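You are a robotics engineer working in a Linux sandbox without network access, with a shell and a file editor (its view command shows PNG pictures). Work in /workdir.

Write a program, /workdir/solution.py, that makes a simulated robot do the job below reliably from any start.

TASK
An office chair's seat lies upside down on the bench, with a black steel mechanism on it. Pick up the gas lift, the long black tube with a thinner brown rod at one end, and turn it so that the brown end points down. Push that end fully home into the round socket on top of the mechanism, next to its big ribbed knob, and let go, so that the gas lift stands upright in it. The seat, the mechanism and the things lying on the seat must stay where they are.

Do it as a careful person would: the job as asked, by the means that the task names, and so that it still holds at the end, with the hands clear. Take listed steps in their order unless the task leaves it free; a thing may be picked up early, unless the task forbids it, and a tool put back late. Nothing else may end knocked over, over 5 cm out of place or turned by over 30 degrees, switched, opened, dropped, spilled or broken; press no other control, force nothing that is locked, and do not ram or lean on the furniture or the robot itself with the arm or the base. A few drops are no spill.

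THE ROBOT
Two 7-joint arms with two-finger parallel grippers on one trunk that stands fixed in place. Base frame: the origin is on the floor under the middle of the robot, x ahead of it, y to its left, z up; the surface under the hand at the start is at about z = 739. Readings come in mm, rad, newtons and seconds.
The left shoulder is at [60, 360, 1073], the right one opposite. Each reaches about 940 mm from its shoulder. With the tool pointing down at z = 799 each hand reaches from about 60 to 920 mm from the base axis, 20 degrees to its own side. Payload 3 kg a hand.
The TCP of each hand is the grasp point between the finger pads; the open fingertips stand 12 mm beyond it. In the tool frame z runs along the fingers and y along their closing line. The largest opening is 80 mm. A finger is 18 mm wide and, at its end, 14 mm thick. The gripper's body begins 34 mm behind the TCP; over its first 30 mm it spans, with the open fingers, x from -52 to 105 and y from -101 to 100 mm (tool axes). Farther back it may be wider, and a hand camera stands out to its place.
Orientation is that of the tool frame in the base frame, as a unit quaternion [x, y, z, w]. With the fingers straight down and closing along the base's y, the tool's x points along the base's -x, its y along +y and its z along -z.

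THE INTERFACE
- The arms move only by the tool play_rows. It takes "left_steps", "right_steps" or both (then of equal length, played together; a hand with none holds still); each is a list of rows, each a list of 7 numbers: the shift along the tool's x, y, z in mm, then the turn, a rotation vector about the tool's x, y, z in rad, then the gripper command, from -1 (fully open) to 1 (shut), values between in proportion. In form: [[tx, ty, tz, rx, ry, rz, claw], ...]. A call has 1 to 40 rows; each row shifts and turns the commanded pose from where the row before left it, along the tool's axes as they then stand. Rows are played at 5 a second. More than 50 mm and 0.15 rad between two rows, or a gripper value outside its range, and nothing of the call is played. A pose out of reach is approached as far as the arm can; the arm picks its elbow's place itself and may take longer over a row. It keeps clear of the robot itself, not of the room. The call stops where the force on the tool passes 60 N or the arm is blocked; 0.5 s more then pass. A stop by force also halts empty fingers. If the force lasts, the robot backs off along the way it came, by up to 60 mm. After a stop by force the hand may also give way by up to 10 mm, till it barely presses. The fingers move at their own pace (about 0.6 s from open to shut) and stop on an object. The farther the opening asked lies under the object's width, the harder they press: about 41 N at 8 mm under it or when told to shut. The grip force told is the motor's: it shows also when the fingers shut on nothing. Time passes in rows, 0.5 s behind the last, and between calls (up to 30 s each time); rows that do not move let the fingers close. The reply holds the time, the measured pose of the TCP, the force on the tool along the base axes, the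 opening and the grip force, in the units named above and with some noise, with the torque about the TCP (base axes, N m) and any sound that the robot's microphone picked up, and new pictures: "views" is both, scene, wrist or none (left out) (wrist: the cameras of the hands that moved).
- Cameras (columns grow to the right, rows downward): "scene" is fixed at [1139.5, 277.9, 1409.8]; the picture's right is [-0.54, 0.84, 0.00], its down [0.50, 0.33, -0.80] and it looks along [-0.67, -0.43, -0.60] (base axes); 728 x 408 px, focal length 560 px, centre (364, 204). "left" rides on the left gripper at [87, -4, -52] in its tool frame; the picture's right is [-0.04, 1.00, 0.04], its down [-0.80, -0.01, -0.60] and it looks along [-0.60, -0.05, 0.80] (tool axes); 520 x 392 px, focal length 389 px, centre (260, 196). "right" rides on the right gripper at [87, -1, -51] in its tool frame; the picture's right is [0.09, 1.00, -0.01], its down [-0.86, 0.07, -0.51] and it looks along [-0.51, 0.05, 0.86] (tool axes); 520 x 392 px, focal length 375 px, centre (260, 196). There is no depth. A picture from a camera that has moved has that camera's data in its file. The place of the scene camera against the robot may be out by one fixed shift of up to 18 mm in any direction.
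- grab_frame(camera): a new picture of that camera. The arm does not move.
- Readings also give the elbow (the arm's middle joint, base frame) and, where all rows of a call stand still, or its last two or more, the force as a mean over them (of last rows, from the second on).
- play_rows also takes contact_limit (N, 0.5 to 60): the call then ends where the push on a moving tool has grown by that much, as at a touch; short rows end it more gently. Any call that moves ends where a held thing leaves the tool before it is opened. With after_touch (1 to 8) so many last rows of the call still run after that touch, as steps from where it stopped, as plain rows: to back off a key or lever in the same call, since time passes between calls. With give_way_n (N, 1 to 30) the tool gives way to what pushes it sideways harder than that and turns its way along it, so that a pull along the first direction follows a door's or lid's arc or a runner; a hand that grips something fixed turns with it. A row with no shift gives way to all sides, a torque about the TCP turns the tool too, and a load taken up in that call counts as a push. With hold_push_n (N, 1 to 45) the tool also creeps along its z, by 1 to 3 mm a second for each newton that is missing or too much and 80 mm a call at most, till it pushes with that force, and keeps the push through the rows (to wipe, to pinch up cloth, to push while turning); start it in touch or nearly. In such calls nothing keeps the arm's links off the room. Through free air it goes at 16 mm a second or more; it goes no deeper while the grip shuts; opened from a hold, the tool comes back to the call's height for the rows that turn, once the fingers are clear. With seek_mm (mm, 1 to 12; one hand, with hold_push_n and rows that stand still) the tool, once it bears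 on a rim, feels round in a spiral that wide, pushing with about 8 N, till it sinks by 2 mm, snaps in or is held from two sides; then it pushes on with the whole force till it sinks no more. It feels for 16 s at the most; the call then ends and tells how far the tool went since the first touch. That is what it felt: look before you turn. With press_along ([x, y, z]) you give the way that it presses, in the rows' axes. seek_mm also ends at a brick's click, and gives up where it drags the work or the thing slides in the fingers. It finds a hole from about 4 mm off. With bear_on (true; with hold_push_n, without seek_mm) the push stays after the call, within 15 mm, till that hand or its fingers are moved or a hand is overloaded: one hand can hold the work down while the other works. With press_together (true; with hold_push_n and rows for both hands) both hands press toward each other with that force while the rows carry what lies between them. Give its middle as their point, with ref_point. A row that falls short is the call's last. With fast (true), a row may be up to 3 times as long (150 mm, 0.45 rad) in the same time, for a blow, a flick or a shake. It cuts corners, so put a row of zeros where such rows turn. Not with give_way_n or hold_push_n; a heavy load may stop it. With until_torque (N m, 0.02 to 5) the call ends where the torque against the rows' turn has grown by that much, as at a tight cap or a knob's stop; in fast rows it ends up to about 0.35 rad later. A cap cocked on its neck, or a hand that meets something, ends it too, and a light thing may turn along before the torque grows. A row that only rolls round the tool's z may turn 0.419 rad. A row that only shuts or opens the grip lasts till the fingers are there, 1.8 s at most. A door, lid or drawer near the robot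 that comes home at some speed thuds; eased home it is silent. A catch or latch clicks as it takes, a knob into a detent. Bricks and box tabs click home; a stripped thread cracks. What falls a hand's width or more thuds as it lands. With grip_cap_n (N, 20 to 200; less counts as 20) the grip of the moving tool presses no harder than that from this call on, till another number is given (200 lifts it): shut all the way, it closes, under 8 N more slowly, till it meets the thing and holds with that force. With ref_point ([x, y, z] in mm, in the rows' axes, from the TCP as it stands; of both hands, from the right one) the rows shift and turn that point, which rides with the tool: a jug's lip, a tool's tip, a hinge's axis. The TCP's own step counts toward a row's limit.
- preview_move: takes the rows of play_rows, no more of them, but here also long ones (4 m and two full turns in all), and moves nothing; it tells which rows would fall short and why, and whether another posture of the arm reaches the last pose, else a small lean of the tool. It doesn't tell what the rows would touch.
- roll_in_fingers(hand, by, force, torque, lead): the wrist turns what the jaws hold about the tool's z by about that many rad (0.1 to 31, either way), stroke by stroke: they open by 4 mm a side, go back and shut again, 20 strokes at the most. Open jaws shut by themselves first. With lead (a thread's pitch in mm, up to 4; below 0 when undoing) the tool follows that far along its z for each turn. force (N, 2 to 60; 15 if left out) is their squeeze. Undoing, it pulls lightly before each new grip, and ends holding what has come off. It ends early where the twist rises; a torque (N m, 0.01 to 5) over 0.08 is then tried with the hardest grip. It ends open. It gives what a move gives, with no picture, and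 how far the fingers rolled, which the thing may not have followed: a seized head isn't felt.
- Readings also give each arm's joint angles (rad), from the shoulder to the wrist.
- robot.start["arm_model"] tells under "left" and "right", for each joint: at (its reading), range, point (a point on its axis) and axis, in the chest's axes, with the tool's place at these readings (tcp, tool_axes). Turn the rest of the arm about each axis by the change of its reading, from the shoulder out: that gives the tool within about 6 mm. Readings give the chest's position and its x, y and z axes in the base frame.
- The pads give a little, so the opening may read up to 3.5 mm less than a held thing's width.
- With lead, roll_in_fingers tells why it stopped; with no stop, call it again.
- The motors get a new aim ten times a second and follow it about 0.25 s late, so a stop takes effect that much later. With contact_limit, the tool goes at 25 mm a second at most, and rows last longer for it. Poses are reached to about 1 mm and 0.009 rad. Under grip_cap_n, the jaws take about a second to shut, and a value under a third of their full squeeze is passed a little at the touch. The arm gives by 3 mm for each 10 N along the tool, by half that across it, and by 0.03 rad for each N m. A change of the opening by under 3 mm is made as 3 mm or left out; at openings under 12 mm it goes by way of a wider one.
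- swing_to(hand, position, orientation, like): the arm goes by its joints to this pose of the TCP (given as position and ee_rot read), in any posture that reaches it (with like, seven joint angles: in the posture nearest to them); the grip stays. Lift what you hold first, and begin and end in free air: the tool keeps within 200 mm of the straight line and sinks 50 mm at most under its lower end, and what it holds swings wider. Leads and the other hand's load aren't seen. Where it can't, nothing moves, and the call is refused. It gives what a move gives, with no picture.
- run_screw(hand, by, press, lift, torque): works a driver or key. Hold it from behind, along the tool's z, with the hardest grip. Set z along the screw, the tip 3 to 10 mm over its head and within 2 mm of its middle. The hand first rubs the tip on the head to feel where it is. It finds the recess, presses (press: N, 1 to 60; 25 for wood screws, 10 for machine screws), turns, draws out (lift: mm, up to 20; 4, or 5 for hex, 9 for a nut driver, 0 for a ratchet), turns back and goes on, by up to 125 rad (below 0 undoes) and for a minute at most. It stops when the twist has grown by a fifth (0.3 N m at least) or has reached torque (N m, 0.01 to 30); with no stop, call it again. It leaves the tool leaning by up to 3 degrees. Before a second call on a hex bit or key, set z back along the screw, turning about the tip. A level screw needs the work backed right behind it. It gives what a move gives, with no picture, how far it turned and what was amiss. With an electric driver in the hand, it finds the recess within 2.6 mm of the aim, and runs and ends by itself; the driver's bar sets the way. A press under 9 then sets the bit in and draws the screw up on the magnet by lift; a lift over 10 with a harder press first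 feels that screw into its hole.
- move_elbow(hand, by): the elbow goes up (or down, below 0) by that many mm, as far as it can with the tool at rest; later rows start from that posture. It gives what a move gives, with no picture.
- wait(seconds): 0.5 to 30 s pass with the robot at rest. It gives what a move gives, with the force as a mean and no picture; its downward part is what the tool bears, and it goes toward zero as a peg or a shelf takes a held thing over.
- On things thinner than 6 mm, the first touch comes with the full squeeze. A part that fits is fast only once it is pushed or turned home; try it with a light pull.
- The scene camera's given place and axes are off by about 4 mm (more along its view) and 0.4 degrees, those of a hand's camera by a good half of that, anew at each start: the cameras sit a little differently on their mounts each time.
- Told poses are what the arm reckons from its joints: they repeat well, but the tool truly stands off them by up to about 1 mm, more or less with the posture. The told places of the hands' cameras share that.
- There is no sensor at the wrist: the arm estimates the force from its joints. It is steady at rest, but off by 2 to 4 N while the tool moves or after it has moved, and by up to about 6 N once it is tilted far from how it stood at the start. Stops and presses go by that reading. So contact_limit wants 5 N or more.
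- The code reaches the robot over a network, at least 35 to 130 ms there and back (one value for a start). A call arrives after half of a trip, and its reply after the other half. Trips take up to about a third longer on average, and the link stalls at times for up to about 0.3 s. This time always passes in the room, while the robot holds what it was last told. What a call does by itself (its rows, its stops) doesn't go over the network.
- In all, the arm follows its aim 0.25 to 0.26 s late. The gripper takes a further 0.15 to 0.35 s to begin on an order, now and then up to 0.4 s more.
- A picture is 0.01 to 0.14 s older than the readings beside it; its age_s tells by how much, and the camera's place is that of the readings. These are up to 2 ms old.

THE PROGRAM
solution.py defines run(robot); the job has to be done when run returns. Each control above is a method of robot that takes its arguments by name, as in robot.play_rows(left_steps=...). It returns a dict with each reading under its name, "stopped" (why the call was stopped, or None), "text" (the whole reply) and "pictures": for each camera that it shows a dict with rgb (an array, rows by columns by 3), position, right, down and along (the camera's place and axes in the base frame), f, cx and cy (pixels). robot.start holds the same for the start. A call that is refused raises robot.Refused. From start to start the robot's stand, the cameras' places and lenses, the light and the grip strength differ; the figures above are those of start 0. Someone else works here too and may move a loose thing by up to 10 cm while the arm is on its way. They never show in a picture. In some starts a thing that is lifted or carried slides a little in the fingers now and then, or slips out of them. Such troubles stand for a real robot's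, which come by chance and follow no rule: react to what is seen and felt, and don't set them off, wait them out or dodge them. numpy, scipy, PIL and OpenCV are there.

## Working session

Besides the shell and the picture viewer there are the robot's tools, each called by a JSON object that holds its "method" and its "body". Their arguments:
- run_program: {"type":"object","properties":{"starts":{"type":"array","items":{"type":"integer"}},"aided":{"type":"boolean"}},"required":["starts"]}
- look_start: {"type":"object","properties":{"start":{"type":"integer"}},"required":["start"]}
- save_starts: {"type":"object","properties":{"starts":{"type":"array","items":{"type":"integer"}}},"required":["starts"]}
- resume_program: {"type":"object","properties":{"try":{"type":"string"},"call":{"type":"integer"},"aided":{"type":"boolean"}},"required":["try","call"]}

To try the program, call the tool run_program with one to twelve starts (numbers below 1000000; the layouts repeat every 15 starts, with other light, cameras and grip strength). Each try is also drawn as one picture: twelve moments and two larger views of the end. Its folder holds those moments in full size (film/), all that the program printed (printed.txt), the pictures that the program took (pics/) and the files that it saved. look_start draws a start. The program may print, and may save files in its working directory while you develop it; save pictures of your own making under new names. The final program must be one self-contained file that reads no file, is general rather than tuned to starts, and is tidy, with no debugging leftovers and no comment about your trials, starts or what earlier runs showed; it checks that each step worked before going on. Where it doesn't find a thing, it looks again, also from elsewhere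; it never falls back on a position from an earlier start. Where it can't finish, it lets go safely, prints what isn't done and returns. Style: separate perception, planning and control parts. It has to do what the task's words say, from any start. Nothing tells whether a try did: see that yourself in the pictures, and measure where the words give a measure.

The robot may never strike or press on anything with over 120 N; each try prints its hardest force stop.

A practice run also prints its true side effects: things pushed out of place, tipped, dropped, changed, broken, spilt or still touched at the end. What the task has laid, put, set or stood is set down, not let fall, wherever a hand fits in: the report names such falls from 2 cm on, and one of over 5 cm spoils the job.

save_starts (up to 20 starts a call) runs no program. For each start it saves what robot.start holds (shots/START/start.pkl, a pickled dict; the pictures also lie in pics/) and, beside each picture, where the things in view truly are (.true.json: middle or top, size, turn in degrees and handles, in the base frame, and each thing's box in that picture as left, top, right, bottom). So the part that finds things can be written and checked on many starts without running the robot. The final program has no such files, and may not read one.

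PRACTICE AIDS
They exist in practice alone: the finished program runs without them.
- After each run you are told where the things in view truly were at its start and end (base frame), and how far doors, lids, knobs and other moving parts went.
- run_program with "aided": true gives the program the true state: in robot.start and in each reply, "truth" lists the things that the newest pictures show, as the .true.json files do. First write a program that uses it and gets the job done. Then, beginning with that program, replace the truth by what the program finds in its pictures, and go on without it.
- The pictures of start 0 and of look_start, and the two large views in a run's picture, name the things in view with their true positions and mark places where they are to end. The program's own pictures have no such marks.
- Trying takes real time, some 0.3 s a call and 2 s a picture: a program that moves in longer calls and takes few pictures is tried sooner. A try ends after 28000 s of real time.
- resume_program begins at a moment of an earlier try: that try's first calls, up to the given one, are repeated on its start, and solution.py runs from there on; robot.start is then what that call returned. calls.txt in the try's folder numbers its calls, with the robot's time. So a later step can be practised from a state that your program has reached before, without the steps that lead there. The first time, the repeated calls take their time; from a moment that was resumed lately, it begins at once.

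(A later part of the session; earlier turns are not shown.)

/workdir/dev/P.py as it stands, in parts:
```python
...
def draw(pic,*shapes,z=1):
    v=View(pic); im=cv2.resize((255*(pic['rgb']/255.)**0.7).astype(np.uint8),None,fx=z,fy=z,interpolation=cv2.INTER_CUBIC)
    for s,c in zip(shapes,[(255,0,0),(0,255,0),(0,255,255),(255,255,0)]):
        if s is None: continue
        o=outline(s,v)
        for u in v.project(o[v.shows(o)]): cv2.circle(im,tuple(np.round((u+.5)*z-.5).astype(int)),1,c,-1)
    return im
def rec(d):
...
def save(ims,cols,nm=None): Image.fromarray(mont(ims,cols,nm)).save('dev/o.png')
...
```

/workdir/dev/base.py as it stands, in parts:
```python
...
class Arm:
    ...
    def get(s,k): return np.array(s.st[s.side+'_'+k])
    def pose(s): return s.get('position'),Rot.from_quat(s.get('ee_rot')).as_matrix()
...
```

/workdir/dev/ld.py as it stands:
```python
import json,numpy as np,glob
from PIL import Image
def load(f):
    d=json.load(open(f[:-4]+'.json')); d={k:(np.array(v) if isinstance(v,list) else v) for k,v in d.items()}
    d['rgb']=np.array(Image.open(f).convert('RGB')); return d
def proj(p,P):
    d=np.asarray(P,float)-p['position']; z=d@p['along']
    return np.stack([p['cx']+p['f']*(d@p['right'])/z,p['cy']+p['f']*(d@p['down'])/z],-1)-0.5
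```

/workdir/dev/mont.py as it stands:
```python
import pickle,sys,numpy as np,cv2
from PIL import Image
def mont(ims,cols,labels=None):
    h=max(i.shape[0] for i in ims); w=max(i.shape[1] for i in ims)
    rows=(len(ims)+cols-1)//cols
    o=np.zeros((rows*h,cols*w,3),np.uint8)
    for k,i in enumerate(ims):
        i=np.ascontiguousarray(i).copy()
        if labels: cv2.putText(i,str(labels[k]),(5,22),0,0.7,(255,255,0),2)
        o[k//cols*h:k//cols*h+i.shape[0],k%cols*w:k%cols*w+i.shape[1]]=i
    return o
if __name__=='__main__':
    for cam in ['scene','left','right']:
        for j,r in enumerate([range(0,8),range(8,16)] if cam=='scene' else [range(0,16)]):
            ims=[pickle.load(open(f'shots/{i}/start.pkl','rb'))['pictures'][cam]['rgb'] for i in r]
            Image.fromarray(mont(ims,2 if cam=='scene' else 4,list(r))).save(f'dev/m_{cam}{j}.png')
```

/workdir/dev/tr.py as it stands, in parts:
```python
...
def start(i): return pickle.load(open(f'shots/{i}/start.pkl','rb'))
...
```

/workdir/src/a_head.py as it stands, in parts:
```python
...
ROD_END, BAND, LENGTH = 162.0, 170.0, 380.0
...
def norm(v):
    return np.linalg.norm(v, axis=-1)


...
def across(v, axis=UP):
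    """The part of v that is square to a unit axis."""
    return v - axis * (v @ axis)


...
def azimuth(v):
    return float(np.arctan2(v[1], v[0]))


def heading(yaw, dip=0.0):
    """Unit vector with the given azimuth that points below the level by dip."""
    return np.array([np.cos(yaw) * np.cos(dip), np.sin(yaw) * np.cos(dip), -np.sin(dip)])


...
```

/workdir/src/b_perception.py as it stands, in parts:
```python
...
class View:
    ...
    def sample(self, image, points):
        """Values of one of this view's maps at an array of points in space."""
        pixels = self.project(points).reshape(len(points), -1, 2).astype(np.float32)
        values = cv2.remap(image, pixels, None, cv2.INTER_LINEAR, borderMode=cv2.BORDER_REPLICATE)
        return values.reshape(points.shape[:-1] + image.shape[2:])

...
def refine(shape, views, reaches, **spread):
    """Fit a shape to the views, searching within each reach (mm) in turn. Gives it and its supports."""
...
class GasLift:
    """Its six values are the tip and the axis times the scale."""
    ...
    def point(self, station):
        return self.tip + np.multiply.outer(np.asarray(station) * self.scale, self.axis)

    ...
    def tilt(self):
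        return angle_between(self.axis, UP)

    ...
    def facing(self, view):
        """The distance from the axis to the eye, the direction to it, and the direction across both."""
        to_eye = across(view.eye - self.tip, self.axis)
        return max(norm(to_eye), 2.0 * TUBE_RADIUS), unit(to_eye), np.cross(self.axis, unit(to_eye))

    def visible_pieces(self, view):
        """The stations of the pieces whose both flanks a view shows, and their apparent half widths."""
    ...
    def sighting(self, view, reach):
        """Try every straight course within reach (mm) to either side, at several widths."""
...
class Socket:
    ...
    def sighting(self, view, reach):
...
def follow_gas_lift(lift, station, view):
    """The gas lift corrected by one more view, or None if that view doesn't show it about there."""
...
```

```bash
cd /workdir && cat src/c_planning.py src/d_control.py
```

```text
# ======================================================================================================
# Planning
# ======================================================================================================

@dataclass(frozen=True)
class Build:
    """What planning needs to know of an arm. inward is the sign of y that points to the other arm."""
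    shoulder: np.ndarray
    inward: float
    camera: Pose

    def viewing_pose(self, eye, target):
        along = unit(target - eye)
        return Pose(eye, axes_from(along, np.cross(UP, along))) @ self.camera.inverse()

    def rest_pose(self):
        return Pose(self.shoulder + [370.0, 0.0, 180.0], axes_from(-UP, [-1.0, 0.0, 0.0]))

    def survey_poses(self, attempt):
        """Three views of the bench from above its near side; each attempt aims at another part of it."""
        mirror = np.array([1.0, self.inward, 1.0])
        target = self.shoulder + mirror * SURVEY_TARGETS[attempt]
        return [self.viewing_pose(self.shoulder + mirror * eye, target) for eye in SURVEY_EYES]

    def level_yaws(self, point):
        """Ways for level fingers to point at a place. Straight out from the shoulder the wrist would lock."""
        return azimuth(point - self.shoulder) + self.inward * np.radians([48.0, 39.0, 30.0])

    def watch_arcs(self, socket, holder_yaw):
        """Arcs of poses that look at the socket, each well clear of a hand that holds the gas lift over it."""
        for first, last in ((125.0, 175.0), (110.0, 160.0), (97.0, 143.0), (85.0, 125.0)):
            yaws = holder_yaw + self.inward * np.radians(np.linspace(first, last, 3))
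            yield [self.viewing_pose(socket.mouth - WATCH_RANGE * heading(yaw, WATCH_DIP), socket.mouth + 50.0 * UP)
                   for yaw in yaws]


@dataclass(frozen=True)
class Grip:
    """A way to take the tube: where along it, from which direction, and from how far to look on the way."""
    station: float
    way: np.ndarray
    stand_offs: tuple
    spare_opening: float

    def pose(self, lift):
        return Pose(lift.point(self.station), axes_from(across(self.way, lift.axis), lift.axis)).backed(1.0)

    def entry(self, lift):
        """A pose before the grip that stays clear of the gas lift even if that has been moved."""
        pose = self.pose(lift).backed(230.0)
        return pose.at_height(max(pose.position[2], lift.point(LENGTH)[2] + 50.0))

    def opening(self, lift):
        return min(2.0 * TUBE_RADIUS * lift.scale + self.spare_opening, FULL_OPENING)


def side_grip(station, yaw):
    return Grip(station, heading(yaw), (200.0, 120.0, 65.0), FULL_OPENING)


def grips_for(build, lift, socket):
    """Ways to pick the gas lift up, best first.

    A standing one is taken high up, over the things around it. A lying one is taken at its centre of mass,
    with the wrist leaning so that the hand's body clears the seat."""
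    if lift.tilt() < STANDING_TILT:
        return [side_grip(HIGH_STATION, yaw) for yaw in build.level_yaws(lift.tip)]
    side = unit(np.cross(lift.axis, UP))
    to_seat = side * np.sign(side @ (socket.mouth - lift.tip))
    outward = unit(across(lift.point(BALANCE_STATION) - build.shoulder))
    return [Grip(BALANCE_STATION, unit(lean - UP), (220.0, 130.0, 65.0), 22.0)
            for lean in (0.18 * to_seat, 0.35 * to_seat, 0.0 * to_seat, 0.5 * outward)]


def lifting_path(pose, lift, socket):
    """Up a little, out from under the seat's lever, and up over everything on the seat."""
    away = unit(across(lift.tip - socket.mouth))
    raised = pose.shifted(35.0 * UP + 20.0 * away)
    rise = max(socket.mouth[2] + CARRY_HEIGHT - lift.tip[2] - 35.0, 10.0)
    return [pose.shifted(15.0 * UP), raised, raised.shifted(rise * UP)]


def upright_pose(held, tip, yaw):
    """The tool pose that holds the gas lift (given in the tool's frame) upright with its tip at a place."""
    axes = axes_from(UP, heading(yaw)) @ axes_from(held.axis, [0.0, 0.0, 1.0]).T
    return Pose(tip - axes @ held.tip, axes)


def insertion_path(build, held, socket, yaw):
    """The way over and into the socket, with some room to spare for corrections."""
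    mouth = socket.mouth + 20.0 * unit(across(socket.mouth - build.shoulder))
    return [upright_pose(held, mouth + height * UP, yaw) for height in (CARRY_HEIGHT, -2.0 * SOCKET_DEPTH)]


def meeting_place(socket):
    """Where the rod's tip hangs while both hands can reach the tube."""
    return np.array([600.0, 0.0, socket.mouth[2] + CARRY_HEIGHT])


# ======================================================================================================
# Control
# ======================================================================================================

class Link:
    """The robot, with its newest readings and the sounds heard since they were last cleared."""

    def __init__(self, robot):
        self.robot = robot
        self.readings = dict(robot.start)
        self.sounds = ""

    def call(self, control, **arguments):
        try:
            reply = getattr(self.robot, control)(**arguments)
        except self.robot.Refused as refusal:
            raise Trouble(f"the robot refused {control}: {refusal}") from refusal
        self.readings.update(reply)
        self.sounds += str(reply.get("heard") or "")
        return reply


class Hand:
    FAST, CARRY, SLOW = (45.0, 0.14), (28.0, 0.1), (10.0, 0.04)    # mm and rad a row

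    def __init__(self, link, side):
        self.link, self.side = link, side
        self.claw = -1.0
        start = link.readings
        shoulder = start["chest position"] + np.array(start["arm_model"][side]["point"][0]) @ start["chest axes"]
        self.build = Build(shoulder, -np.sign(shoulder[1]), self.pose.inverse() @ View(start["pictures"][side]).pose)
        self.easy_posture = self.reading("joint angles").tolist()

    def reading(self, name):
        return np.array(self.link.readings[f"{self.side}_{name}"], float)

    @property
    def pose(self):
        return Pose(self.reading("position"), Rotation.from_quat(self.reading("ee_rot")).as_matrix())

    def holds_tube(self):
        return self.claw > 0.0 and 1.6 * TUBE_RADIUS < self.reading("grip_width") < 2.4 * TUBE_RADIUS

    def look(self):
        return View(self.link.call("grab_frame", camera=self.side)["pictures"][self.side])

    def still_rows(self, count):
        return [[0.0] * 6 + [self.claw]] * count

    def rows_through(self, path, pace):
        rows, start = [], self.pose
        for goal in path:
            shift, turn = goal.position - start.position, rotation_vector(start.axes.T @ goal.axes)
            count = int(max(norm(shift) / pace[0], norm(turn) / pace[1])) + 1
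            rows += [np.r_[shift @ start.axes @ rotation(turn * i / count) / count, turn / count, self.claw].tolist()
                     for i in range(count)]
            start = goal
        return rows

    def reaches(self, *path):
        rows = self.rows_through(path, (120.0, 0.35))
        return "fall short" not in self.link.call("preview_move", **{f"{self.side}_steps": rows})["text"]

    def play(self, rows, **options):
        """Play rows and tell why they were stopped, or None."""
        held, stopped = self.holds_tube(), None
        for first in range(0, len(rows), 40):
            stopped = self.link.call("play_rows", **{f"{self.side}_steps": rows[first:first + 40]}, **options)["stopped"]
            if held and not self.holds_tube():
                raise Trouble("the gas lift slipped out of the fingers")
            if stopped:
                break
        return stopped

    def move(self, *path, pace=None):
        pace = pace or (self.CARRY if self.holds_tube() else self.FAST)
        stopped = self.play(self.rows_through(path, pace) + self.still_rows(1))
        if stopped:
            raise Trouble(f"a free move was {stopped}")

    def shift(self, by):
        """Shift precisely. The tool is not turned, since its orientation is read too coarsely for a long load."""
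        goal = self.pose.position + by
        for _ in range(3):
            self.move(self.pose.shifted(goal - self.pose.position), pace=self.SLOW)
            if norm(across(goal - self.pose.position)) < 0.3:
                break

    def travel(self, pose):
        """Go to a pose in free air: straight if the joints allow it, else by another posture."""
        if self.reaches(pose):
            self.move(pose)
        else:
            self.link.call("swing_to", hand=self.side, position=pose.position.tolist(),
                           orientation=Rotation.from_matrix(pose.axes).as_quat().tolist(), like=self.easy_posture)

    def feel_to(self, pose):
        """Move slowly towards a pose, stopping at a touch. Tells whether there was one."""
        return bool(self.play(self.rows_through([pose], (5.0, 0.03)), contact_limit=TOUCH_FORCE))

    def push_down(self, force):
        self.play(self.still_rows(10), hold_push_n=force, press_along=(-UP @ self.pose.axes).tolist())

    def set_opening(self, opening):
        self.claw = float(1.0 - 2.0 * opening / FULL_OPENING)
        self.play(self.still_rows(3))

    def draw_back(self, distance=150.0):
        self.move(self.pose.backed(60.0), pace=self.SLOW)
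        self.move(self.pose.backed(distance - 60.0))

    def rest(self):
        self.travel(self.build.rest_pose())
```

```bash
cd /workdir && cat src/e_job.py; cat dev/wrap.py dev/base.py dev/e7.py dev/sum.sh dev/ed.py
```

```text
# ======================================================================================================
# The job
# ======================================================================================================

class Job:
    def __init__(self, robot):
        self.link = Link(robot)
        self.hands = [Hand(self.link, "right"), Hand(self.link, "left")]
        self.holder, self.watcher = self.hands
        self.socket = None
        self.held = None            # the gas lift in the frame of the holder's tool
        self.watch_arc = None       # the watcher stands at its first pose

    def held_lift(self):
        return self.held.placed(self.holder.pose)

    def step_back(self):
        """The hands may start close to a standing gas lift, so they first go straight towards the trunk."""
        for hand in self.hands:
            hand.move(hand.pose.shifted([min(hand.build.rest_pose().position[0] - hand.pose.position[0], 0.0), 0.0, 0.0]))

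    def survey(self):
        """Find the socket and the gas lift, looking elsewhere until both are seen."""
        views = []
        for attempt in range(len(SURVEY_TARGETS)):
            for hand in self.hands:
                for pose in hand.build.survey_poses(attempt):
                    hand.travel(pose)
                    views.append(hand.look())
            lift = find_gas_lift(views[-6:])
            self.socket = lift and find_socket(views, lift.tip[2])
            if self.socket:
                return lift
        raise Trouble("the gas lift and the socket were not both found")

    def take(self, hand, lift, grip):
        """Close a hand on the tube, checking on the way in that the gas lift is still where it was seen."""
        hand.set_opening(grip.opening(lift))
        for distance in grip.stand_offs:
            hand.move(grip.pose(lift).backed(distance))
            lift = follow_gas_lift(lift, grip.station, hand.look())
            if lift is None:
                hand.move(hand.pose.backed(grip.stand_offs[0] - distance))
                raise Trouble("the gas lift is no longer where it was seen")
        hand.feel_to(grip.pose(lift))
        if norm(hand.pose.position - grip.pose(lift).position) < 7.0:
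            hand.set_opening(0.0)
        if not hand.holds_tube():
            hand.set_opening(grip.opening(lift))
            hand.draw_back()
            raise Trouble("the fingers did not get hold of the tube")
        seen = lift.placed(hand.pose.inverse())
        between_pads = np.array([1.0, 0.0, 1.0])
        self.held = GasLift(seen.tip * between_pads, unit(seen.axis * between_pads), seen.scale)

    def pick_up(self, lift):
        """Take the gas lift with a hand that reaches it, and hold it upright over the things on the seat."""
        for self.holder, self.watcher in sorted(permutations(self.hands),
                                                key=lambda pair: norm(pair[0].build.shoulder - lift.point(BAND))):
            grip = next((grip for grip in grips_for(self.holder.build, lift, self.socket)
                         if self.holder.reaches(grip.entry(lift), grip.pose(lift))), None)
            if grip:
                break
        else:
            raise Trouble("no hand reaches the gas lift")
        self.watcher.rest()
        self.holder.move(grip.entry(lift))
        self.take(self.holder, lift, grip)
        *off_the_bench, high = lifting_path(self.holder.pose, self.held_lift(), self.socket)
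        self.holder.move(*off_the_bench, pace=Hand.SLOW)
        self.holder.move(high)
        if lift.tilt() > STANDING_TILT:
            tip = high.at_height(self.socket.mouth[2] + CARRY_HEIGHT).position
            self.holder.travel(upright_pose(self.held, tip, self.holder.build.level_yaws(tip)[0]))

    def insertion_yaw(self):
        build = self.holder.build
        return next((yaw for yaw in build.level_yaws(self.socket.mouth)
                     if self.holder.reaches(*insertion_path(build, self.held, self.socket, yaw))), None)

    def pass_over(self, station):
        """Hand the upright gas lift to the other hand, which takes it from the opposite side."""
        giver, taker = self.holder, self.watcher
        yaw = giver.build.inward * np.pi / 2.0
        giver.move(upright_pose(self.held, meeting_place(self.socket), yaw))
        grip, lift = side_grip(station, -yaw), self.held_lift()
        taker.travel(grip.entry(lift))
        self.take(taker, lift, grip)
        self.holder, self.watcher = taker, giver
        giver.set_opening(FULL_OPENING)
        giver.draw_back(230.0)
        giver.rest()

    def bring_to_socket(self):
        """Post the watcher, and carry the gas lift to where the socket now is."""
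        yaw = self.insertion_yaw()
        if yaw is None:
            self.pass_over(PASSING_STATION)
            yaw = self.insertion_yaw()
        if yaw is None:
            raise Trouble("no hand reaches the socket")
        self.holder.move(upright_pose(self.held, self.socket.mouth + CARRY_HEIGHT * UP, yaw))
        self.watch_arc = next((arc for arc in self.watcher.build.watch_arcs(self.socket, yaw)
                               if self.watcher.reaches(*arc)), None)
        if self.watch_arc is None:
            raise Trouble("the free hand can't get a view of the socket")
        self.watcher.move(self.watch_arc[0])
        return yaw

    def watch(self):
        """Views from both ends of the watcher's arc."""
        first = self.watcher.look()
        self.watcher.move(*self.watch_arc[1:])
        self.watch_arc.reverse()
        return [first, self.watcher.look()]

    def line_up(self, yaw):
        """Hold the rod upright just over the socket's mouth."""
        for _ in range(6):
            station = self.held.station(np.zeros(3))
            self.socket, lift = locate_together(self.socket, self.held_lift(), station, self.watch())
            self.held = lift.placed(self.holder.pose.inverse())
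            hover = self.socket.mouth + HOVER_HEIGHT * UP
            if lift.tilt() > 0.015 or norm(hover - lift.tip) > 15.0:
                self.holder.move(upright_pose(self.held, hover, yaw), pace=Hand.SLOW)
                continue
            self.holder.shift(hover - lift.tip)
            if norm(across(hover - lift.tip)) < 3.0:
                return
        raise Trouble("the rod could not be lined up with the socket")

    def depth(self):
        return (self.socket.mouth[2] - self.held_lift().tip[2]) / self.held.scale

    def lower_into_socket(self, yaw):
        for _ in range(4):
            self.line_up(yaw)
            hover = self.holder.pose
            self.link.sounds = ""
            self.holder.feel_to(hover.shifted(-(HOVER_HEIGHT + SOCKET_DEPTH * self.held.scale + 4.0) * UP))
            if self.depth() > 0.5 * SOCKET_DEPTH or "snap" in self.link.sounds:
                return
            self.holder.move(hover, pace=Hand.SLOW)
        raise Trouble("the rod keeps landing on the socket's rim")

    def push_home(self):
        for force in PUSH_FORCES:
            self.holder.push_down(force)
            if "snap" in self.link.sounds and force > 40:
                break
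        self.holder.push_down(TOUCH_FORCE)

    def let_go(self):
        lift = self.held_lift()
        self.holder.set_opening(FULL_OPENING)
        self.holder.draw_back()
        self.held = lift.placed(self.holder.pose.inverse())
        lift = check_gas_lift(lift, self.watch())
        print("final", lift and (lift.tip - self.socket.mouth, np.degrees(lift.tilt())), self.link.sounds)

    def run(self):
        self.step_back()
        lift = self.survey()
        self.pick_up(lift)
        yaw = self.bring_to_socket()
        self.lower_into_socket(yaw)
        self.push_home()
        self.let_go()


def run(robot):
    Job(robot).run()


# ---- dev logging ----
import pickle as _pk, sys as _sys, traceback as _tb
np.set_printoptions(precision=2,suppress=True,linewidth=250)
_LOG=open('log.txt','w'); _REC=[]; _T={}; _PICS=[]
def _log(*a): print(*a,file=_LOG); _LOG.flush()
def _tl():
    g=np.array(_T['gas lift']['centre']); o=np.array(_T['gas lift outer tube']['centre']); k=_T['gas lift']['size'][2]/180
    a=unit(o-g); return GasLift(g-a*90*k,a,k)
def _ts():
    k=_T['gas lift']['size'][2]/180; return Socket(np.array(_T['tilt housing']['pivot'])+UP*48.8*k,k)
def _who(n=2):
    f=_sys._getframe(n); o=[]
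    while f:
        if f.f_code.co_name in dir(Job) and f.f_code.co_name!='run': o.append(f.f_code.co_name)
        f=f.f_back
    return '<'.join(o[:2])
_call=Link.call; _N=[0]
def _c(self,control,**a):
    r=_call(self,control,**a); _N[0]+=1
    for t in r.get('truth') or []: _T[t['name']]=t
    side='left' if 'left_steps' in a or a.get('hand')=='left' or a.get('camera')=='left' else 'right'
    g=lambda k:np.array(self.readings[side+'_'+k])
    if control=='preview_move':
        if 'every row' not in r['text']: _log(_N[0],'  preview',_who(),r['text'][:230])
    elif control=='grab_frame': _log(_N[0],'  look',side,'#%d'%len(_PICS))
    else: _log(_N[0],'t',r.get('t'),_who(),control[:5],side[0],{k:v for k,v in a.items() if k in('hold_push_n','contact_limit')} or '',g('position'),'F',g('ft_force'),'w',g('grip_width'),'q',g('joint angles'),r.get('heard') or '',r['stopped'] or '', 'SHORT' if 'short' in r['text'] else '')
    return r
Link.call=_c
_vi=View.__init__
def _v(self,p):
    _vi(self,p); self.n=len(_PICS); _PICS.append((dict(p),dict(_T)))
View.__init__=_v
def _err(s):
    try:
        if isinstance(s,tuple): return ' | '.join(map(_err,s))
        if isinstance(s,GasLift):
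            o=f'lift {s.tip} ax {s.axis*57.3} k {s.scale:.3f}'
            if _T: L=_tl(); o+=f' err tip {s.tip-L.tip} s260 {s.point(260)-L.point(260)} k {s.scale/L.scale:.3f}'
            return o
        if isinstance(s,Socket):
            o=f'sock {s.mouth} k {s.scale:.3f}'
            if _T: S=_ts(); o+=f' err {s.mouth-S.mouth} k {s.scale/S.scale:.3f}'
            return o
    except KeyError: pass
    return str(s)
def _plain(x):
    if isinstance(x,View): return ('view',x.n)
    if isinstance(x,(list,tuple)): return [_plain(y) for y in x]
    if isinstance(x,GasLift): return ('lift',x.tip,x.axis,x.scale)
    if isinstance(x,Socket): return ('socket',x.mouth,x.scale)
    return x
def _spy(name):
    f=globals()[name]
    def g(*a,**k):
        _REC.append([name,_plain(a),None]); r=f(*a,**k); _REC[-1][2]=_plain(r); _log('    >>',name,_err(r)); return r
    globals()[name]=g
for _n in('find_gas_lift','find_socket','follow_gas_lift','locate_together','check_gas_lift'): _spy(_n)
_ti=Trouble.__init__
def _t(self,*a): _ti(self,*a); _log('!! TROUBLE',*a); print('!!',_N[0],*a)
Trouble.__init__=_t
_run=run
def run(robot):
    for t in robot.start.get('truth') or []: _T[t['name']]=t
    try: _run(robot)
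    except Trouble: pass
    except Exception: print(_tb.format_exc()[-700:])
    finally: _pk.dump((_PICS,_REC),open('rec.pkl','wb'))
import numpy as np, cv2, pickle
from scipy.spatial.transform import Rotation as Rot
UP=np.array([0,0,1.])
def unit(v):
    v=np.asarray(v,float); return v/np.linalg.norm(v)
def frame(z,x):
    z=unit(z); x=np.asarray(x,float); x=unit(x-z*(x@z)); return np.column_stack([x,np.cross(z,x),z])
def rv(v): return cv2.Rodrigues(np.asarray(v,float))[0]
def lg(R): return Rot.from_matrix(R).as_rotvec()
class Kin:
    def __init__(s,start,side):
        m=start['arm_model'][side]; C=np.array(start['chest axes']).T; c=np.array(start['chest position'])
        s.q0=np.array(m['at']); s.lo,s.hi=np.array(m['range']).T
        s.pt=np.array(m['point'])@C.T+c; s.ax=np.array([unit(a) for a in m['axis']])@C.T
        s.tcp=C@np.array(m['tcp'])+c; s.R0=C@np.array(m['tool_axes']).T
    def fk(s,q):
        R=np.eye(3); t=np.zeros(3); P=np.empty((7,3)); A=np.empty((7,3))
        for i in range(7):
            P[i]=R@s.pt[i]+t; A[i]=R@s.ax[i]
            R=R@rv(s.ax[i]*(q[i]-s.q0[i])); t=P[i]-R@s.pt[i]
        return R@s.tcp+t,R@s.R0,P,A
    def ik(s,p,R,q,it=60,center=0.1):
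        q=np.array(q,float); mid=(s.lo+s.hi)/2; half=(s.hi-s.lo)/2
        for k in range(it):
            p0,R0,P,A=s.fk(q)
            e=np.r_[(p-p0)/300,lg(R@R0.T)]
            J=np.vstack([np.cross(A,p0-P).T/300,A.T])
            Ji=J.T@np.linalg.inv(J@J.T+1e-3*np.eye(6))
            d=Ji@e
            if k<it-8: d+= (np.eye(7)-Ji@J)@(-center*((q-mid)/half)**5)
            d*=min(1,0.4/max(np.abs(d).max(),1e-9))
            q=np.clip(q+d,s.lo,s.hi)
        p0,R0,P,A=s.fk(q)
        return q,np.linalg.norm(p-p0)+300*np.linalg.norm(lg(R@R0.T))
    def margin(s,q): return np.minimum(q-s.lo,s.hi-q)
class Arm:
    def __init__(s,robot,side,st):
        s.r=robot; s.side=side; s.st=st; s.claw=-1.
        s.kin=Kin(robot.start,side) if 'arm_model' in robot.start else None
        pic=robot.start['pictures'].get(side) or robot.grab_frame(camera=side)['pictures'][side]
        p,R=s.pose()
        s.cam_t=R.T@(pic['position']-p); s.cam_R=R.T@np.column_stack([pic['right'],pic['down'],pic['along']])
    def get(s,k): return np.array(s.st[s.side+'_'+k])
    def pose(s): return s.get('position'),Rot.from_quat(s.get('ee_rot')).as_matrix()
    def rows(s,way,step=40,turn=0.12):
        p,R=s.pose(); rows=[]
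        for p1,R1 in way:
            w=lg(R.T@R1); n=int(max(1,np.ceil(max(np.linalg.norm(p1-p)/step,np.linalg.norm(w)/turn))))
            d=(p1-p)/n
            for i in range(n):
                rows.append([*map(float,R.T@d),*map(float,w/n),s.claw]); R=R@rv(w/n)
            p=np.array(p1,float)
        return rows
    def note(s,r,tag=''):
        s.st.update({k:v for k,v in r.items() if k!='pictures'})
        print(tag,s.side,'t',r.get('t'),'p',s.get('position'),'F',s.get('ft_force'),'T',s.get('wrist_torque'),'w',s.get('grip_width'),s.get('finger_force'),'q',s.get('joint angles'),'stop',r['stopped'])
        return r
    def play(s,rows,tag='',**k):
        for i in range(0,len(rows),40):
            r=s.note(s.r.play_rows(**{s.side+'_steps':rows[i:i+40]},**k),tag)
            if r['stopped']: break
        return r
    def go(s,*way,step=40,turn=0.12,**k): return s.play(s.rows(way,step,turn),**k)
    def grip(s,c,n=3,**k):
        s.claw=c; return s.play([[0,0,0,0,0,0,c]]*n,**k)
    def look(s): return s.r.grab_frame(camera=s.side)['pictures'][s.side]
    def view_pose(s,eye,at,down):
        z=unit(np.asarray(at)-eye); y=np.asarray(down,float); y=unit(y-z*(y@z)); Rc=np.column_stack([np.cross(y,z),y,z])
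        R=Rot.from_matrix(Rc@s.cam_R.T).as_matrix(); return np.asarray(eye)-R@s.cam_t,R
np.set_printoptions(precision=1,suppress=True,linewidth=250)
def run(robot):
    st={k:v for k,v in robot.start.items() if k!='pictures'}
    side='left' if st['left_grip_width']<70 else 'right'; other='right' if side=='left' else 'left'
    A=Arm(robot,side,st); A.claw=1.; p0,G0=A.pose(); f=open('log.txt','w'); h=212 if side=='left' else 308
    Z=[[0,0,0,0,0,0,1]]
    def play(tag,rows,**k):
        r=robot.play_rows(**{side+'_steps':rows},**k); st.update(r); p,G=A.pose()
        print(tag,p-p0,'len',round(np.linalg.norm(p-p0+UP*h)-h,1),'rim',p-G@G0.T@UP*h-p0+UP*h,'F',A.get('ft_force'),'T',A.get('wrist_torque')*10,r.get('heard') or '',(r['stopped'] or '')[:60],file=f,flush=True); return r.get('heard')
    def tr():
        r=robot.grab_frame(camera=other); print([(t.get('pivot') or t['centre']) for t in r['truth'] if t['name'] in('gas lift','gas lift outer tube','tilt housing')],file=f,flush=True)
    tr()
    P=[(p0,G0)]
    for i in range(1,49):
        th=np.radians(3.5)*min(i/32,1); a=i*np.pi/8; R=rv([th*np.cos(a),th*np.sin(a),0]); P.append((p0-UP*h+R@UP*h,R@G0))
    for w in (.75,.5,.25,0):
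        R=rv([w*th,0,0]); P.append((p0-UP*h+R@UP*h,R@G0))
    rows=[[*map(float,G.T@(q-p)),*map(float,lg(G.T@H)),1] for (p,G),(q,H) in zip(P,P[1:])]
    for i in range(0,52,4):
        if play('cone%d'%i,rows[i:i+4]): return tr()
    tr()
    for F in (15,20,25,30,35,40,45):
        if play('push%d'%F,Z*8,hold_push_n=F,press_along=[-1,0,0]): break
    tr()
#!/bin/sh
# usage: sum.sh NNN pattern width
for d in /workdir/runs/$1_*; do echo "== $(basename $d)"; grep -E "$2" $d/log.txt | sed -e 's/ q \[[^]]*\]//' -e 's/  */ /g' -e 's/play_ //' | cut -c1-${3:-200}; done
def sub(p,*pairs):
    p='/workdir/'+p; s=open(p).read()
    for a,b in pairs:
        assert s.count(a)==1,(p,a,s.count(a)); s=s.replace(a,b)
    open(p,'w').write(s)
def between(p,a,b,new):
    p='/workdir/'+p; s=open(p).read(); i=s.index(a); j=s.index(b,i) if b else len(s)
    open(p,'w').write(s[:i]+new+s[j:])
```

```bash
cd /workdir && cat > dev/e8.py <<'EOF'
def run(robot):
    st={k:v for k,v in robot.start.items() if k!='pictures'}
    side='left' if st['left_grip_width']<70 else 'right'; other='right' if side=='left' else 'left'
    A=Arm(robot,side,st); A.claw=1.; p0,G0=A.pose()
    Z=lambda c:[[0,0,0,0,0,0,c]]
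    def play(tag,rows,**k):
        r=robot.play_rows(**{side+'_steps':rows},**k); st.update(r); p,G=A.pose()
        print(tag,p-p0,'F',A.get('ft_force'),'T',A.get('wrist_torque')*10,'w',A.get('grip_width'),r.get('heard') or '',(r['stopped'] or '')[:60]); return r.get('heard')
    def tr():
        r=robot.grab_frame(camera=other); print([(t.get('pivot') or t['centre']) for t in r['truth'] if t['name'] in('gas lift','gas lift outer tube','tilt housing')])
    tr()
    w=float(A.get('grip_width'))
    play('open',Z(1-2*(w+10)/80)*5); tr()
    play('shut',Z(1)*4); tr()
    for F in (5,10,15,20,25,30,35,40,45):
        if play('push%d'%F,Z(1)*8,hold_push_n=F,press_along=[-1,0,0]): break
    tr()
EOF
cat dev/base.py dev/e8.py > solution.py
```

```text
(no output)
```

{"method": "resume_program", "body": {"try": "runs/013_start0", "call": 88, "aided": true}}

```text
start 0: the program ran to its end; ended at 125 s after 12 calls; force stops 0; side effects: gas tube is still touched; picture: runs/019_start0/film.png
truly, at the start (base frame, mm): tilt housing middle [739.0, 71.0, 852.0], turned to -0.0 degrees (shut 0.0, open 10.0); gas lift outer tube middle [777.0, -290.0, 1028.0], slid to -0.0 (shut 0.0, open 106.0); tilt tension knob middle [693.0, 76.0, 908.0], turned to 0.0 degrees (shut 0.0, open 720.0); seat height lever middle [755.0, -154.0, 867.0], turned to -0.0 degrees (shut 0.0, open 9.0); gas lift middle [777.0, -290.0, 835.0], turned -98.0 degrees; machine screw middle [634.0, 29.0, 830.0], turned -97.0 degrees; long cross-head screwdriver middle [616.0, -30.0, 832.0], turned -21.0 degrees; machine screw middle [744.0, 160.0, 824.0], turned 73.0 degrees; oil can middle [551.0, -596.0, 838.0], turned 106.0 degrees; chair tilt mechanism middle [760.0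, 68.0, 840.0], turned -97.0 degrees; chair seat middle [754.0, 68.0, 785.0], turned -97.0 degrees; sponge middle [730.0, -544.0, 757.0]
truly, at the end (base frame, mm): tilt housing middle [739.0, 70.0, 852.0], turned to -0.0 degrees (shut 0.0, open 10.0); gas lift outer tube middle [784.0, 64.0, 1155.0], slid to -0.0 (shut 0.0, open 106.0); gas lift middle [784.0, 64.0, 962.0], turned -67.0 degrees; tilt tension knob middle [692.0, 76.0, 908.0], turned to 0.0 degrees (shut 0.0, open 720.0); machine screw middle [744.0, 160.0, 824.0], turned 73.0 degrees; chair tilt mechanism middle [760.0, 68.0, 840.0], turned -97.0 degrees; chair seat middle [754.0, 68.0, 785.0], turned -97.0 degrees; long cross-head screwdriver middle [616.0, -30.0, 832.0], turned -21.0 degrees; seat height lever middle [753.0, -154.0, 867.0], turned to -0.0 degrees (shut 0.0, open 9.0)
truly, parts that move: tilt housing turns from 0 (shut) to 10 (open) degrees: -0 at the start, -0 to -0 on the way, -0 at the end; gas lift outer tube slides from 0 (shut) to 106 (open) mm: -0 at the start, -0 to -0 on the way, -0 at the end; tilt tension knob turns from 0 (shut) to 720 (open) degrees: 0 at the start, 0 to 0 on the way, 0 at the end; seat height lever turns from 0 (shut) to 9 (open) degrees: -0 at the start, -0 to -0 on the way, -0 at the end
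[[783.0, 66.0, 847.0], [781.0, 69.0, 1155.0], [785.0, 66.0, 963.0]]
open [ 0.3 -0.1  0. ] F [-3.1 -2.2  1.1] T [-1.2  5.  -5.4] w 61.9  
[[783.0, 66.0, 847.0], [785.0, 65.0, 1153.0], [786.0, 65.0, 960.0]]
shut [ 0.4 -0.1  0.2] F [-2.6 -1.8  0.5] T [ 0.4  4.5 -4.4] w 52.0  
[[783.0, 66.0, 847.0], [781.0, 66.0, 1153.0], [784.0, 65.0, 960.0]]
push5 [0.3 0.1 0.2] F [-2.  -1.5  5.1] T [ 0.8  3.  -4.4] w 52.0  
push10 [-0.4 -0.3  0.2] F [-2.  -0.9 11.1] T [ 0.8  3.3 -5.3] w 52.0  
push15 [-0.4 -0.1  0.2] F [-1.9 -2.  15.5] T [-0.2  4.1 -3.9] w 52.0  
push20 [-1.4 -0.5  0. ] F [-2.1 -1.5 20. ] T [-2.   5.  -5.3] w 52.0  
push25 [ 4.1 -2.2  0.4] F [15.5  1.7 24.9] T [-0.5 10.5 -3.3] w 52.0 snap 
[[783.0, 65.0, 847.0], [784.0, 64.0, 1155.0], [784.0, 64.0, 962.0]]
```

{"method": "resume_program", "body": {"try": "runs/013_start4", "call": 89, "aided": true}}

```text
start 4: the program ran to its end; ended at 131 s after 12 calls; force stops 0; side effects: gas tube is still touched; picture: runs/020_start4/film.png
truly, at the start (base frame, mm): tilt housing middle [817.0, 191.0, 740.0], turned to -0.0 degrees (shut 0.0, open 10.0); tilt tension knob middle [776.0, 188.0, 789.0], turned to 0.0 degrees (shut 0.0, open 720.0); gas lift outer tube middle [660.0, -113.0, 665.0], slid to -0.0 (shut 0.0, open 93.0); machine screw middle [805.0, 268.0, 716.0], turned 84.0 degrees; machine screw middle [733.0, 137.0, 721.0], turned -85.0 degrees; chair tilt mechanism middle [835.0, 192.0, 730.0], turned -85.0 degrees; long cross-head screwdriver middle [728.0, 83.0, 723.0], turned -10.0 degrees; seat height lever middle [869.0, 1.0, 753.0], turned to -0.0 degrees (shut 0.0, open 9.0); gas lift middle [828.0, -110.0, 665.0], turned -89.0 degrees; chair seat middle [830.0, 191.0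, 682.0], turned -85.0 degrees; sponge middle [914.0, -286.0, 657.0]
truly, at the end (base frame, mm): tilt housing middle [817.0, 191.0, 740.0], turned to -0.0 degrees (shut 0.0, open 10.0); gas lift outer tube middle [857.0, 194.0, 1005.0], slid to -0.0 (shut 0.0, open 93.0); gas lift middle [857.0, 194.0, 836.0], turned -138.0 degrees; tilt tension knob middle [776.0, 188.0, 789.0], turned to 0.0 degrees (shut 0.0, open 720.0); chair tilt mechanism middle [835.0, 193.0, 730.0], turned -85.0 degrees; seat height lever middle [869.0, 1.0, 753.0], turned to -0.0 degrees (shut 0.0, open 9.0); machine screw middle [733.0, 137.0, 721.0], turned -85.0 degrees; long cross-head screwdriver middle [728.0, 83.0, 723.0], turned -10.0 degrees; chair seat middle [830.0, 191.0, 682.0], turned -85.0 degrees
truly, parts that move: tilt housing turns from 0 (shut) to 10 (open) degrees: -0 at the start, -0 to -0 on the way, -0 at the end; tilt tension knob turns from 0 (shut) to 720 (open) degrees: 0 at the start, 0 to 0 on the way, 0 at the end; gas lift outer tube slides from 0 (shut) to 93 (open) mm: -0 at the start, -0 to -0 on the way, -0 at the end; seat height lever turns from 0 (shut) to 9 (open) degrees: -0 at the start, -0 to -0 on the way, -0 at the end
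[[855.0, 194.0, 735.0], [859.0, 194.0, 1006.0], [858.0, 194.0, 837.0]]
open [-0.1  0.4  0. ] F [4.4 2.  1.3] T [ 2.   0.8 -4.9] w 55.4  
[[855.0, 194.0, 735.0], [857.0, 194.0, 1004.0], [857.0, 194.0, 835.0]]
shut [-0.1  0.3  0.2] F [3.7 2.2 1.9] T [ 2.2  1.6 -5.1] w 45.6  
[[855.0, 194.0, 735.0], [858.0, 195.0, 1004.0], [858.0, 195.0, 835.0]]
push5 [ 0.1 -0.5  0.2] F [4.  0.8 4.7] T [ 0.4  0.3 -4.7] w 45.6  
push10 [-0.1 -0.4  0.1] F [2.9 1.3 9.7] T [ 0.6  1.6 -3.4] w 45.6  
push15 [ 0.  -0.5  0.1] F [ 1.9  1.3 14. ] T [ 1.   2.4 -3.2] w 45.6  
push20 [ 0.2 -0.8  0.3] F [ 1.6  2.2 21. ] T [ 2.2  4.2 -3.7] w 45.6  
push25 [-0.6 -0.4  1.1] F [-5.   3.2 24.7] T [ 2.7  3.6 -3.5] w 45.5 snap 
[[856.0, 194.0, 735.0], [857.0, 194.0, 1005.0], [857.0, 194.0, 836.0]]
```

```bash
cd /workdir && cat dev/P.py && ls runs && cat > dev/t3.py <<'EOF'
import sys,glob; sys.path.insert(0,'dev')
from P import *
rng=np.random.default_rng(1)
for d in sys.argv[1:]:
    for name,args,res in rec(d):
        if name!='follow_gas_lift': continue
        lift,station,view=args; L=view.L
        if L is None: continue
        dist=norm(view.eye-lift.point(station)); out=[]; bad=[]
        for r in (8,15,25,40,60,100):
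            n=[0,0,0]
            for a in np.arange(8)*np.pi/4+azimuth(view.eye-lift.point(station)):
                s=r*heading(a); g=GasLift(lift.tip+s,lift.axis,lift.scale)
                f=follow_gas_lift(g,station,view)
                if f is None: n[0]+=1; continue
                e=f.point(station)-L.point(station)
                if norm(across(e,L.axis))<7 and abs(e@L.axis)<12: n[1]+=1
                else: n[2]+=1; bad.append((r,int(np.degrees(a-azimuth(view.eye-lift.point(station)))+.5),int(norm(across(e,L.axis))),int(abs(e@L.axis))))
            out.append('%d/%d/%d'%tuple(n))
        print(d[5:],'tilt %2.0f'%np.degrees(L.tilt()),'d %3.0f'%dist,*out,bad[-4:])
EOF
python dev/t3.py runs/013_start0 runs/013_start4 runs/013_start1
```

```text
import sys,glob; sys.path.insert(0,'dev')
DEBUG=False
exec(compile(open('src/a_head.py').read(),'src/a_head.py','exec')); exec(compile(open('src/b_perception.py').read(),'src/b_perception.py','exec'))
import pickle,time
from ld import load
from mont import mont
from PIL import Image
np.set_printoptions(precision=2,suppress=True,linewidth=220)
def true_lift(T):
    g=np.array(T['gas lift']['centre']); o=np.array(T['gas lift outer tube']['centre']); k=T['gas lift']['size'][2]/180
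    a=unit(o-g); return GasLift(g-a*90*k,a,k)
def true_socket(T,k):
    p=np.array(T['tilt housing']['pivot']); return Socket(p+UP*48.8*k,k)
def outline(s,v):
    t=np.linspace(0,2*np.pi,24,endpoint=False)
    if hasattr(s,'mouth'): return s.mouth+np.c_[np.cos(t),np.sin(t),0*t]*SOCKET_RADIUS*s.scale
    e=across(v.eye-s.tip,s.axis); near=unit(e); side=np.cross(s.axis,near); st=np.arange(0,381,10.); r=s.radius(st); w=r/np.sqrt(1-(r/max(norm(e),40))**2)
    t=np.linspace(-1.2,1.2,7)
    return np.vstack([s.point(st)+np.outer(w,side),s.point(st)-np.outer(w,side)]+[s.point(x)+s.radius(x)*(np.outer(np.cos(t),near)+np.outer(np.sin(t),side)) for x in (0,BAND,LENGTH)])
def draw(pic,*shapes,z=1):
    v=View(pic); im=cv2.resize((255*(pic['rgb']/255.)**0.7).astype(np.uint8),None,fx=z,fy=z,interpolation=cv2.INTER_CUBIC)
    for s,c in zip(shapes,[(255,0,0),(0,255,0),(0,255,255),(255,255,0)]):
        if s is None: continue
        o=outline(s,v)
        for u in v.project(o[v.shows(o)]): cv2.circle(im,tuple(np.round((u+.5)*z-.5).astype(int)),1,c,-1)
    return im
def rec(d):
    pics,R=pickle.load(open(d+'/rec.pkl','rb'))
    def un(x):
        if isinstance(x,tuple):
            if x[0]=='view':
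                v=View(pics[x[1]][0]); v.n=x[1]; v.pic=pics[x[1]][0]; T=v.T=pics[x[1]][1]
                try: v.L=true_lift(T); v.S=true_socket(T,v.L.scale)
                except KeyError: v.L=v.S=None
                return v
            return {'lift':GasLift,'socket':Socket}[x[0]](*x[1:])
        if isinstance(x,list): return [un(y) for y in x]
        return x
    return [(n,un(a),un(r)) for n,a,r in R]
def save(ims,cols,nm=None): Image.fromarray(mont(ims,cols,nm)).save('dev/o.png')
def surveys():
    for f in sorted(glob.glob('runs/010_*/survey.pkl')):
        D=pickle.load(open(f,'rb')); T={t['name']:t for t in D[0][1]}; L=true_lift(T); S=true_socket(T,L.scale)
        yield f[5:-11],[View(p[c]) for p,_ in D[1:] for c in('right','left')],L,S
005_start0
005_start1
006_start0
007_start1
008_start0
009_start1
010_start10
010_start12
010_start26
010_start3
010_start4
010_start6
010_start7
010_start8
011_start0
011_start1
011_start4
012_start0
013_start0
013_start1
013_start10
013_start3
013_start4
014_start3
014_start4
015_start4
016_start0
017_start4
018_start0
019_start0
020_start4
013_start0 tilt  0 d 267 0/8/0 2/1/5 6/0/2 7/0/1 8/0/0 8/0/0 [(15, 225, 7, 2), (25, 135, 13, 4), (25, 180, 18, 7), (40, 0, 40, 0)]
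013_start0 tilt  0 d 193 0/7/1 3/2/3 8/0/0 8/0/0 7/0/1 8/0/0 [(15, 135, 9, 0), (15, 180, 12, 0), (15, 225, 8, 0), (60, 270, 49, 0)]
013_start0 tilt  0 d 146 0/8/0 4/0/4 7/0/1 7/0/1 6/0/2 8/0/0 [(25, 0, 25, 0), (40, 90, 52, 0), (60, 90, 54, 0), (60, 270, 51, 0)]
013_start4 tilt 90 d 285 0/8/0 0/8/0 8/0/0 7/0/1 7/0/1 8/0/0 [(40, 315, 2, 41), (60, 135, 3, 54)]
013_start4 tilt 90 d 202 0/8/0 1/7/0 8/0/0 8/0/0 8/0/0 8/0/0 []
013_start4 tilt 90 d 147 0/8/0 5/3/0 8/0/0 8/0/0 6/0/2 8/0/0 [(60, 180, 3, 56), (60, 225, 45, 29)]
013_start4 tilt  1 d 270 0/8/0 0/2/6 7/0/1 8/0/0 8/0/0 8/0/0 [(15, 180, 12, 2), (15, 225, 8, 1), (15, 315, 7, 5), (25, 180, 19, 6)]
013_start4 tilt  1 d 199 0/8/0 0/4/4 7/0/1 8/0/0 8/0/0 8/0/0 [(15, 135, 8, 1), (15, 180, 11, 2), (15, 225, 8, 1), (25, 45, 14, 1)]
013_start4 tilt  1 d 152 0/8/0 7/0/1 8/0/0 8/0/0 7/0/1 8/0/0 [(15, 180, 8, 2), (60, 45, 58, 1)]
013_start1 tilt 90 d 287 0/8/0 0/8/0 8/0/0 8/0/0 8/0/0 8/0/0 []
013_start1 tilt 90 d 202 0/8/0 0/8/0 8/0/0 8/0/0 7/0/1 8/0/0 [(60, 180, 4, 57)]
013_start1 tilt 90 d 146 0/8/0 6/2/0 8/0/0 8/0/0 7/0/1 8/0/0 [(60, 180, 2, 59)]
013_start1 tilt  1 d 264 0/7/1 2/2/4 6/0/2 8/0/0 8/0/0 7/0/1 [(15, 225, 7, 2), (25, 135, 13, 4), (25, 180, 18, 6), (100, 0, 104, 1)]
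013_start1 tilt  1 d 190 0/8/0 5/0/3 8/0/0 8/0/0 8/0/0 7/0/1 [(15, 135, 8, 1), (15, 180, 10, 2), (15, 225, 7, 1), (100, 90, 106, 0)]
013_start1 tilt  1 d 143 0/7/1 5/0/3 7/0/1 7/0/1 6/0/2 8/0/0 [(25, 0, 27, 1), (40, 270, 42, 2), (60, 270, 45, 3), (60, 315, 58, 2)]
```

```bash
cd /workdir && nproc && cat > dev/t4.py <<'EOF'
import sys,glob; sys.path.insert(0,'dev')
from P import *
from multiprocessing import Pool
cv2.setNumThreads(1)
J=[(d,args) for d in sys.argv[1:] for name,args,res in rec(d) if name=='follow_gas_lift' and args[2].L is not None]
def dark(l,view):
    st,w=l.visible_pieces(view); w=w[st>BAND]; st=st[st>BAND]
    if len(st)==0: return -1
    P=l.point(st)[:,None]+(w[:,None]*np.linspace(-.9,.9,19))[...,None]*l.facing(view)[2]
    return float(np.median(view.sample(view.grey,P)))
def job(i):
    d,(lift,station,view)=J[i]; L=view.L
    dist=norm(view.eye-lift.point(station)); good=[]; bad=[]
    for r in (8,25,40,60,100):
        for a in np.arange(8)*np.pi/4+azimuth(view.eye-lift.point(station)):
            s=r*heading(a); g=GasLift(lift.tip+s,lift.axis,lift.scale)
            f,sup=refine(g,[view],(16.,8.),station=station,turn=.03,rescale=.01)
            e=f.point(station)-L.point(station); mv=norm(f.point(station)-g.point(station))
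            ne=len(f.sighting(view,5.).equations)
            if norm(e)<12: good.append((sup[0],ne,dark(f,view)))
            elif mv<8+.04*dist: bad.append((round(sup[0],2),ne,round(dark(f,view),2),r))
    return d[5:],'tilt %2.0f'%np.degrees(L.tilt()),'d %3.0f'%dist,'n',len(lift.visible_pieces(view)[0]),'good',np.min(good,0),'bad',[tuple(map(float,b)) for b in sorted(bad)[-3:]]
with Pool(8) as p:
    for o in p.map(job,range(len(J))): print(*o)
ims=[draw(a[2].pic,a[2].L) for d,a in J[:9]]; save(ims,3)
EOF
python dev/t4.py runs/013_start0 runs/013_start4 runs/013_start1 runs/013_start10 runs/014_start3
```

```text
2
013_start0 tilt  0 d 267 n 22 good [0.89 4.   0.39] bad [(0.37, 3.0, 0.47, 100.0), (0.42, 3.0, 0.44, 60.0), (0.54, 3.0, 0.4, 40.0)]
013_start0 tilt  0 d 193 n 13 good [0.83 3.   0.36] bad [(0.45, 3.0, 0.38, 40.0), (0.46, 3.0, 1.01, 100.0), (0.56, 3.0, 1.66, 60.0)]
013_start0 tilt  0 d 146 n 10 good [0.46 3.   0.35] bad [(0.56, 3.0, 1.58, 60.0), (0.61, 3.0, 0.42, 25.0), (0.76, 3.0, 0.57, 60.0)]
013_start4 tilt 90 d 285 n 17 good [0.82 5.   0.8 ] bad [(0.42, 3.0, 1.14, 100.0), (0.61, 3.0, 0.86, 60.0), (0.79, 3.0, 0.8, 40.0)]
013_start4 tilt 90 d 202 n 15 good [0.86 4.   0.92] bad [(0.32, 3.0, 0.98, 100.0), (0.39, 3.0, 1.07, 100.0), (0.49, 3.0, 0.66, 100.0)]
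013_start4 tilt 90 d 147 n 8 good [0.8  4.   1.12] bad [(0.48, 3.0, 0.58, 40.0), (0.57, 3.0, 0.66, 60.0), (0.72, 3.0, 1.4, 60.0)]
013_start4 tilt  1 d 270 n 19 good [0.81 5.   0.5 ] bad [(0.15, 3.0, 0.54, 100.0), (0.26, 3.0, 0.57, 60.0), (0.27, 3.0, 0.53, 60.0)]
013_start4 tilt  1 d 199 n 20 good [0.83 4.   0.44] bad [(0.43, 3.0, 0.69, 100.0), (0.44, 3.0, 0.63, 60.0), (0.55, 3.0, 0.45, 25.0)]
013_start4 tilt  1 d 152 n 12 good [0.72 4.   0.41] bad [(0.49, 3.0, 0.96, 100.0), (0.53, 3.0, 1.17, 60.0), (0.7, 3.0, 0.68, 60.0)]
013_start1 tilt 90 d 287 n 14 good [0.75 5.   0.68] bad [(0.0, 3.0, 0.79, 100.0), (0.3, 3.0, -1.0, 100.0), (0.38, 3.0, 1.0, 100.0)]
013_start1 tilt 90 d 202 n 14 good [0.8  5.   0.81] bad [(0.01, 3.0, 1.03, 100.0), (0.17, 3.0, 0.52, 100.0), (0.23, 3.0, 0.64, 100.0)]
013_start1 tilt 90 d 146 n 12 good [0.87 4.   0.97] bad [(0.34, 3.0, 1.2, 60.0), (0.38, 3.0, 1.81, 100.0), (0.67, 3.0, 1.31, 60.0)]
013_start1 tilt  1 d 264 n 20 good [0.8  5.   0.68] bad [(0.31, 3.0, 0.73, 60.0), (0.37, 3.0, 0.72, 60.0), (0.53, 3.0, 0.79, 100.0)]
013_start1 tilt  1 d 190 n 16 good [0.87 4.   0.57] bad [(0.48, 3.0, 0.62, 40.0), (0.53, 3.0, 0.69, 100.0), (0.54, 3.0, 0.63, 25.0)]
013_start1 tilt  1 d 143 n 11 good [0.9  3.   0.49] bad [(0.52, 3.0, 3.21, 60.0), (0.7, 3.0, 1.42, 60.0), (0.72, 3.0, 0.57, 25.0)]
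013_start10 tilt 90 d 286 n 14 good [0.81 5.   0.61] bad [(0.22, 3.0, 1.26, 100.0), (0.4, 3.0, -1.0, 100.0), (0.55, 3.0, 0.65, 60.0)]
013_start10 tilt 90 d 202 n 14 good [0.8  5.   0.67] bad [(0.0, 3.0, 0.87, 100.0), (0.13, 3.0, 1.07, 100.0), (0.58, 3.0, 0.63, 60.0)]
013_start10 tilt 90 d 146 n 15 good [0.71 4.   0.79] bad [(0.26, 3.0, 1.37, 100.0), (0.29, 3.0, 1.11, 100.0), (0.46, 3.0, 0.74, 60.0)]
014_start3 tilt  0 d 271 n 22 good [0.84 5.   0.38] bad [(0.26, 3.0, 0.42, 60.0), (0.28, 3.0, 0.4, 60.0), (0.38, 3.0, 0.44, 100.0)]
014_start3 tilt  0 d 198 n 18 good [0.43 4.   0.34] bad [(0.46, 3.0, 0.93, 60.0), (0.5, 3.0, 0.37, 40.0), (0.58, 3.0, 1.29, 100.0)]
014_start3 tilt  0 d 150 n 13 good [0.45 3.   0.37] bad [(0.58, 3.0, 1.27, 60.0), (0.6, 3.0, 1.03, 40.0), (0.62, 3.0, 0.41, 40.0)]
```

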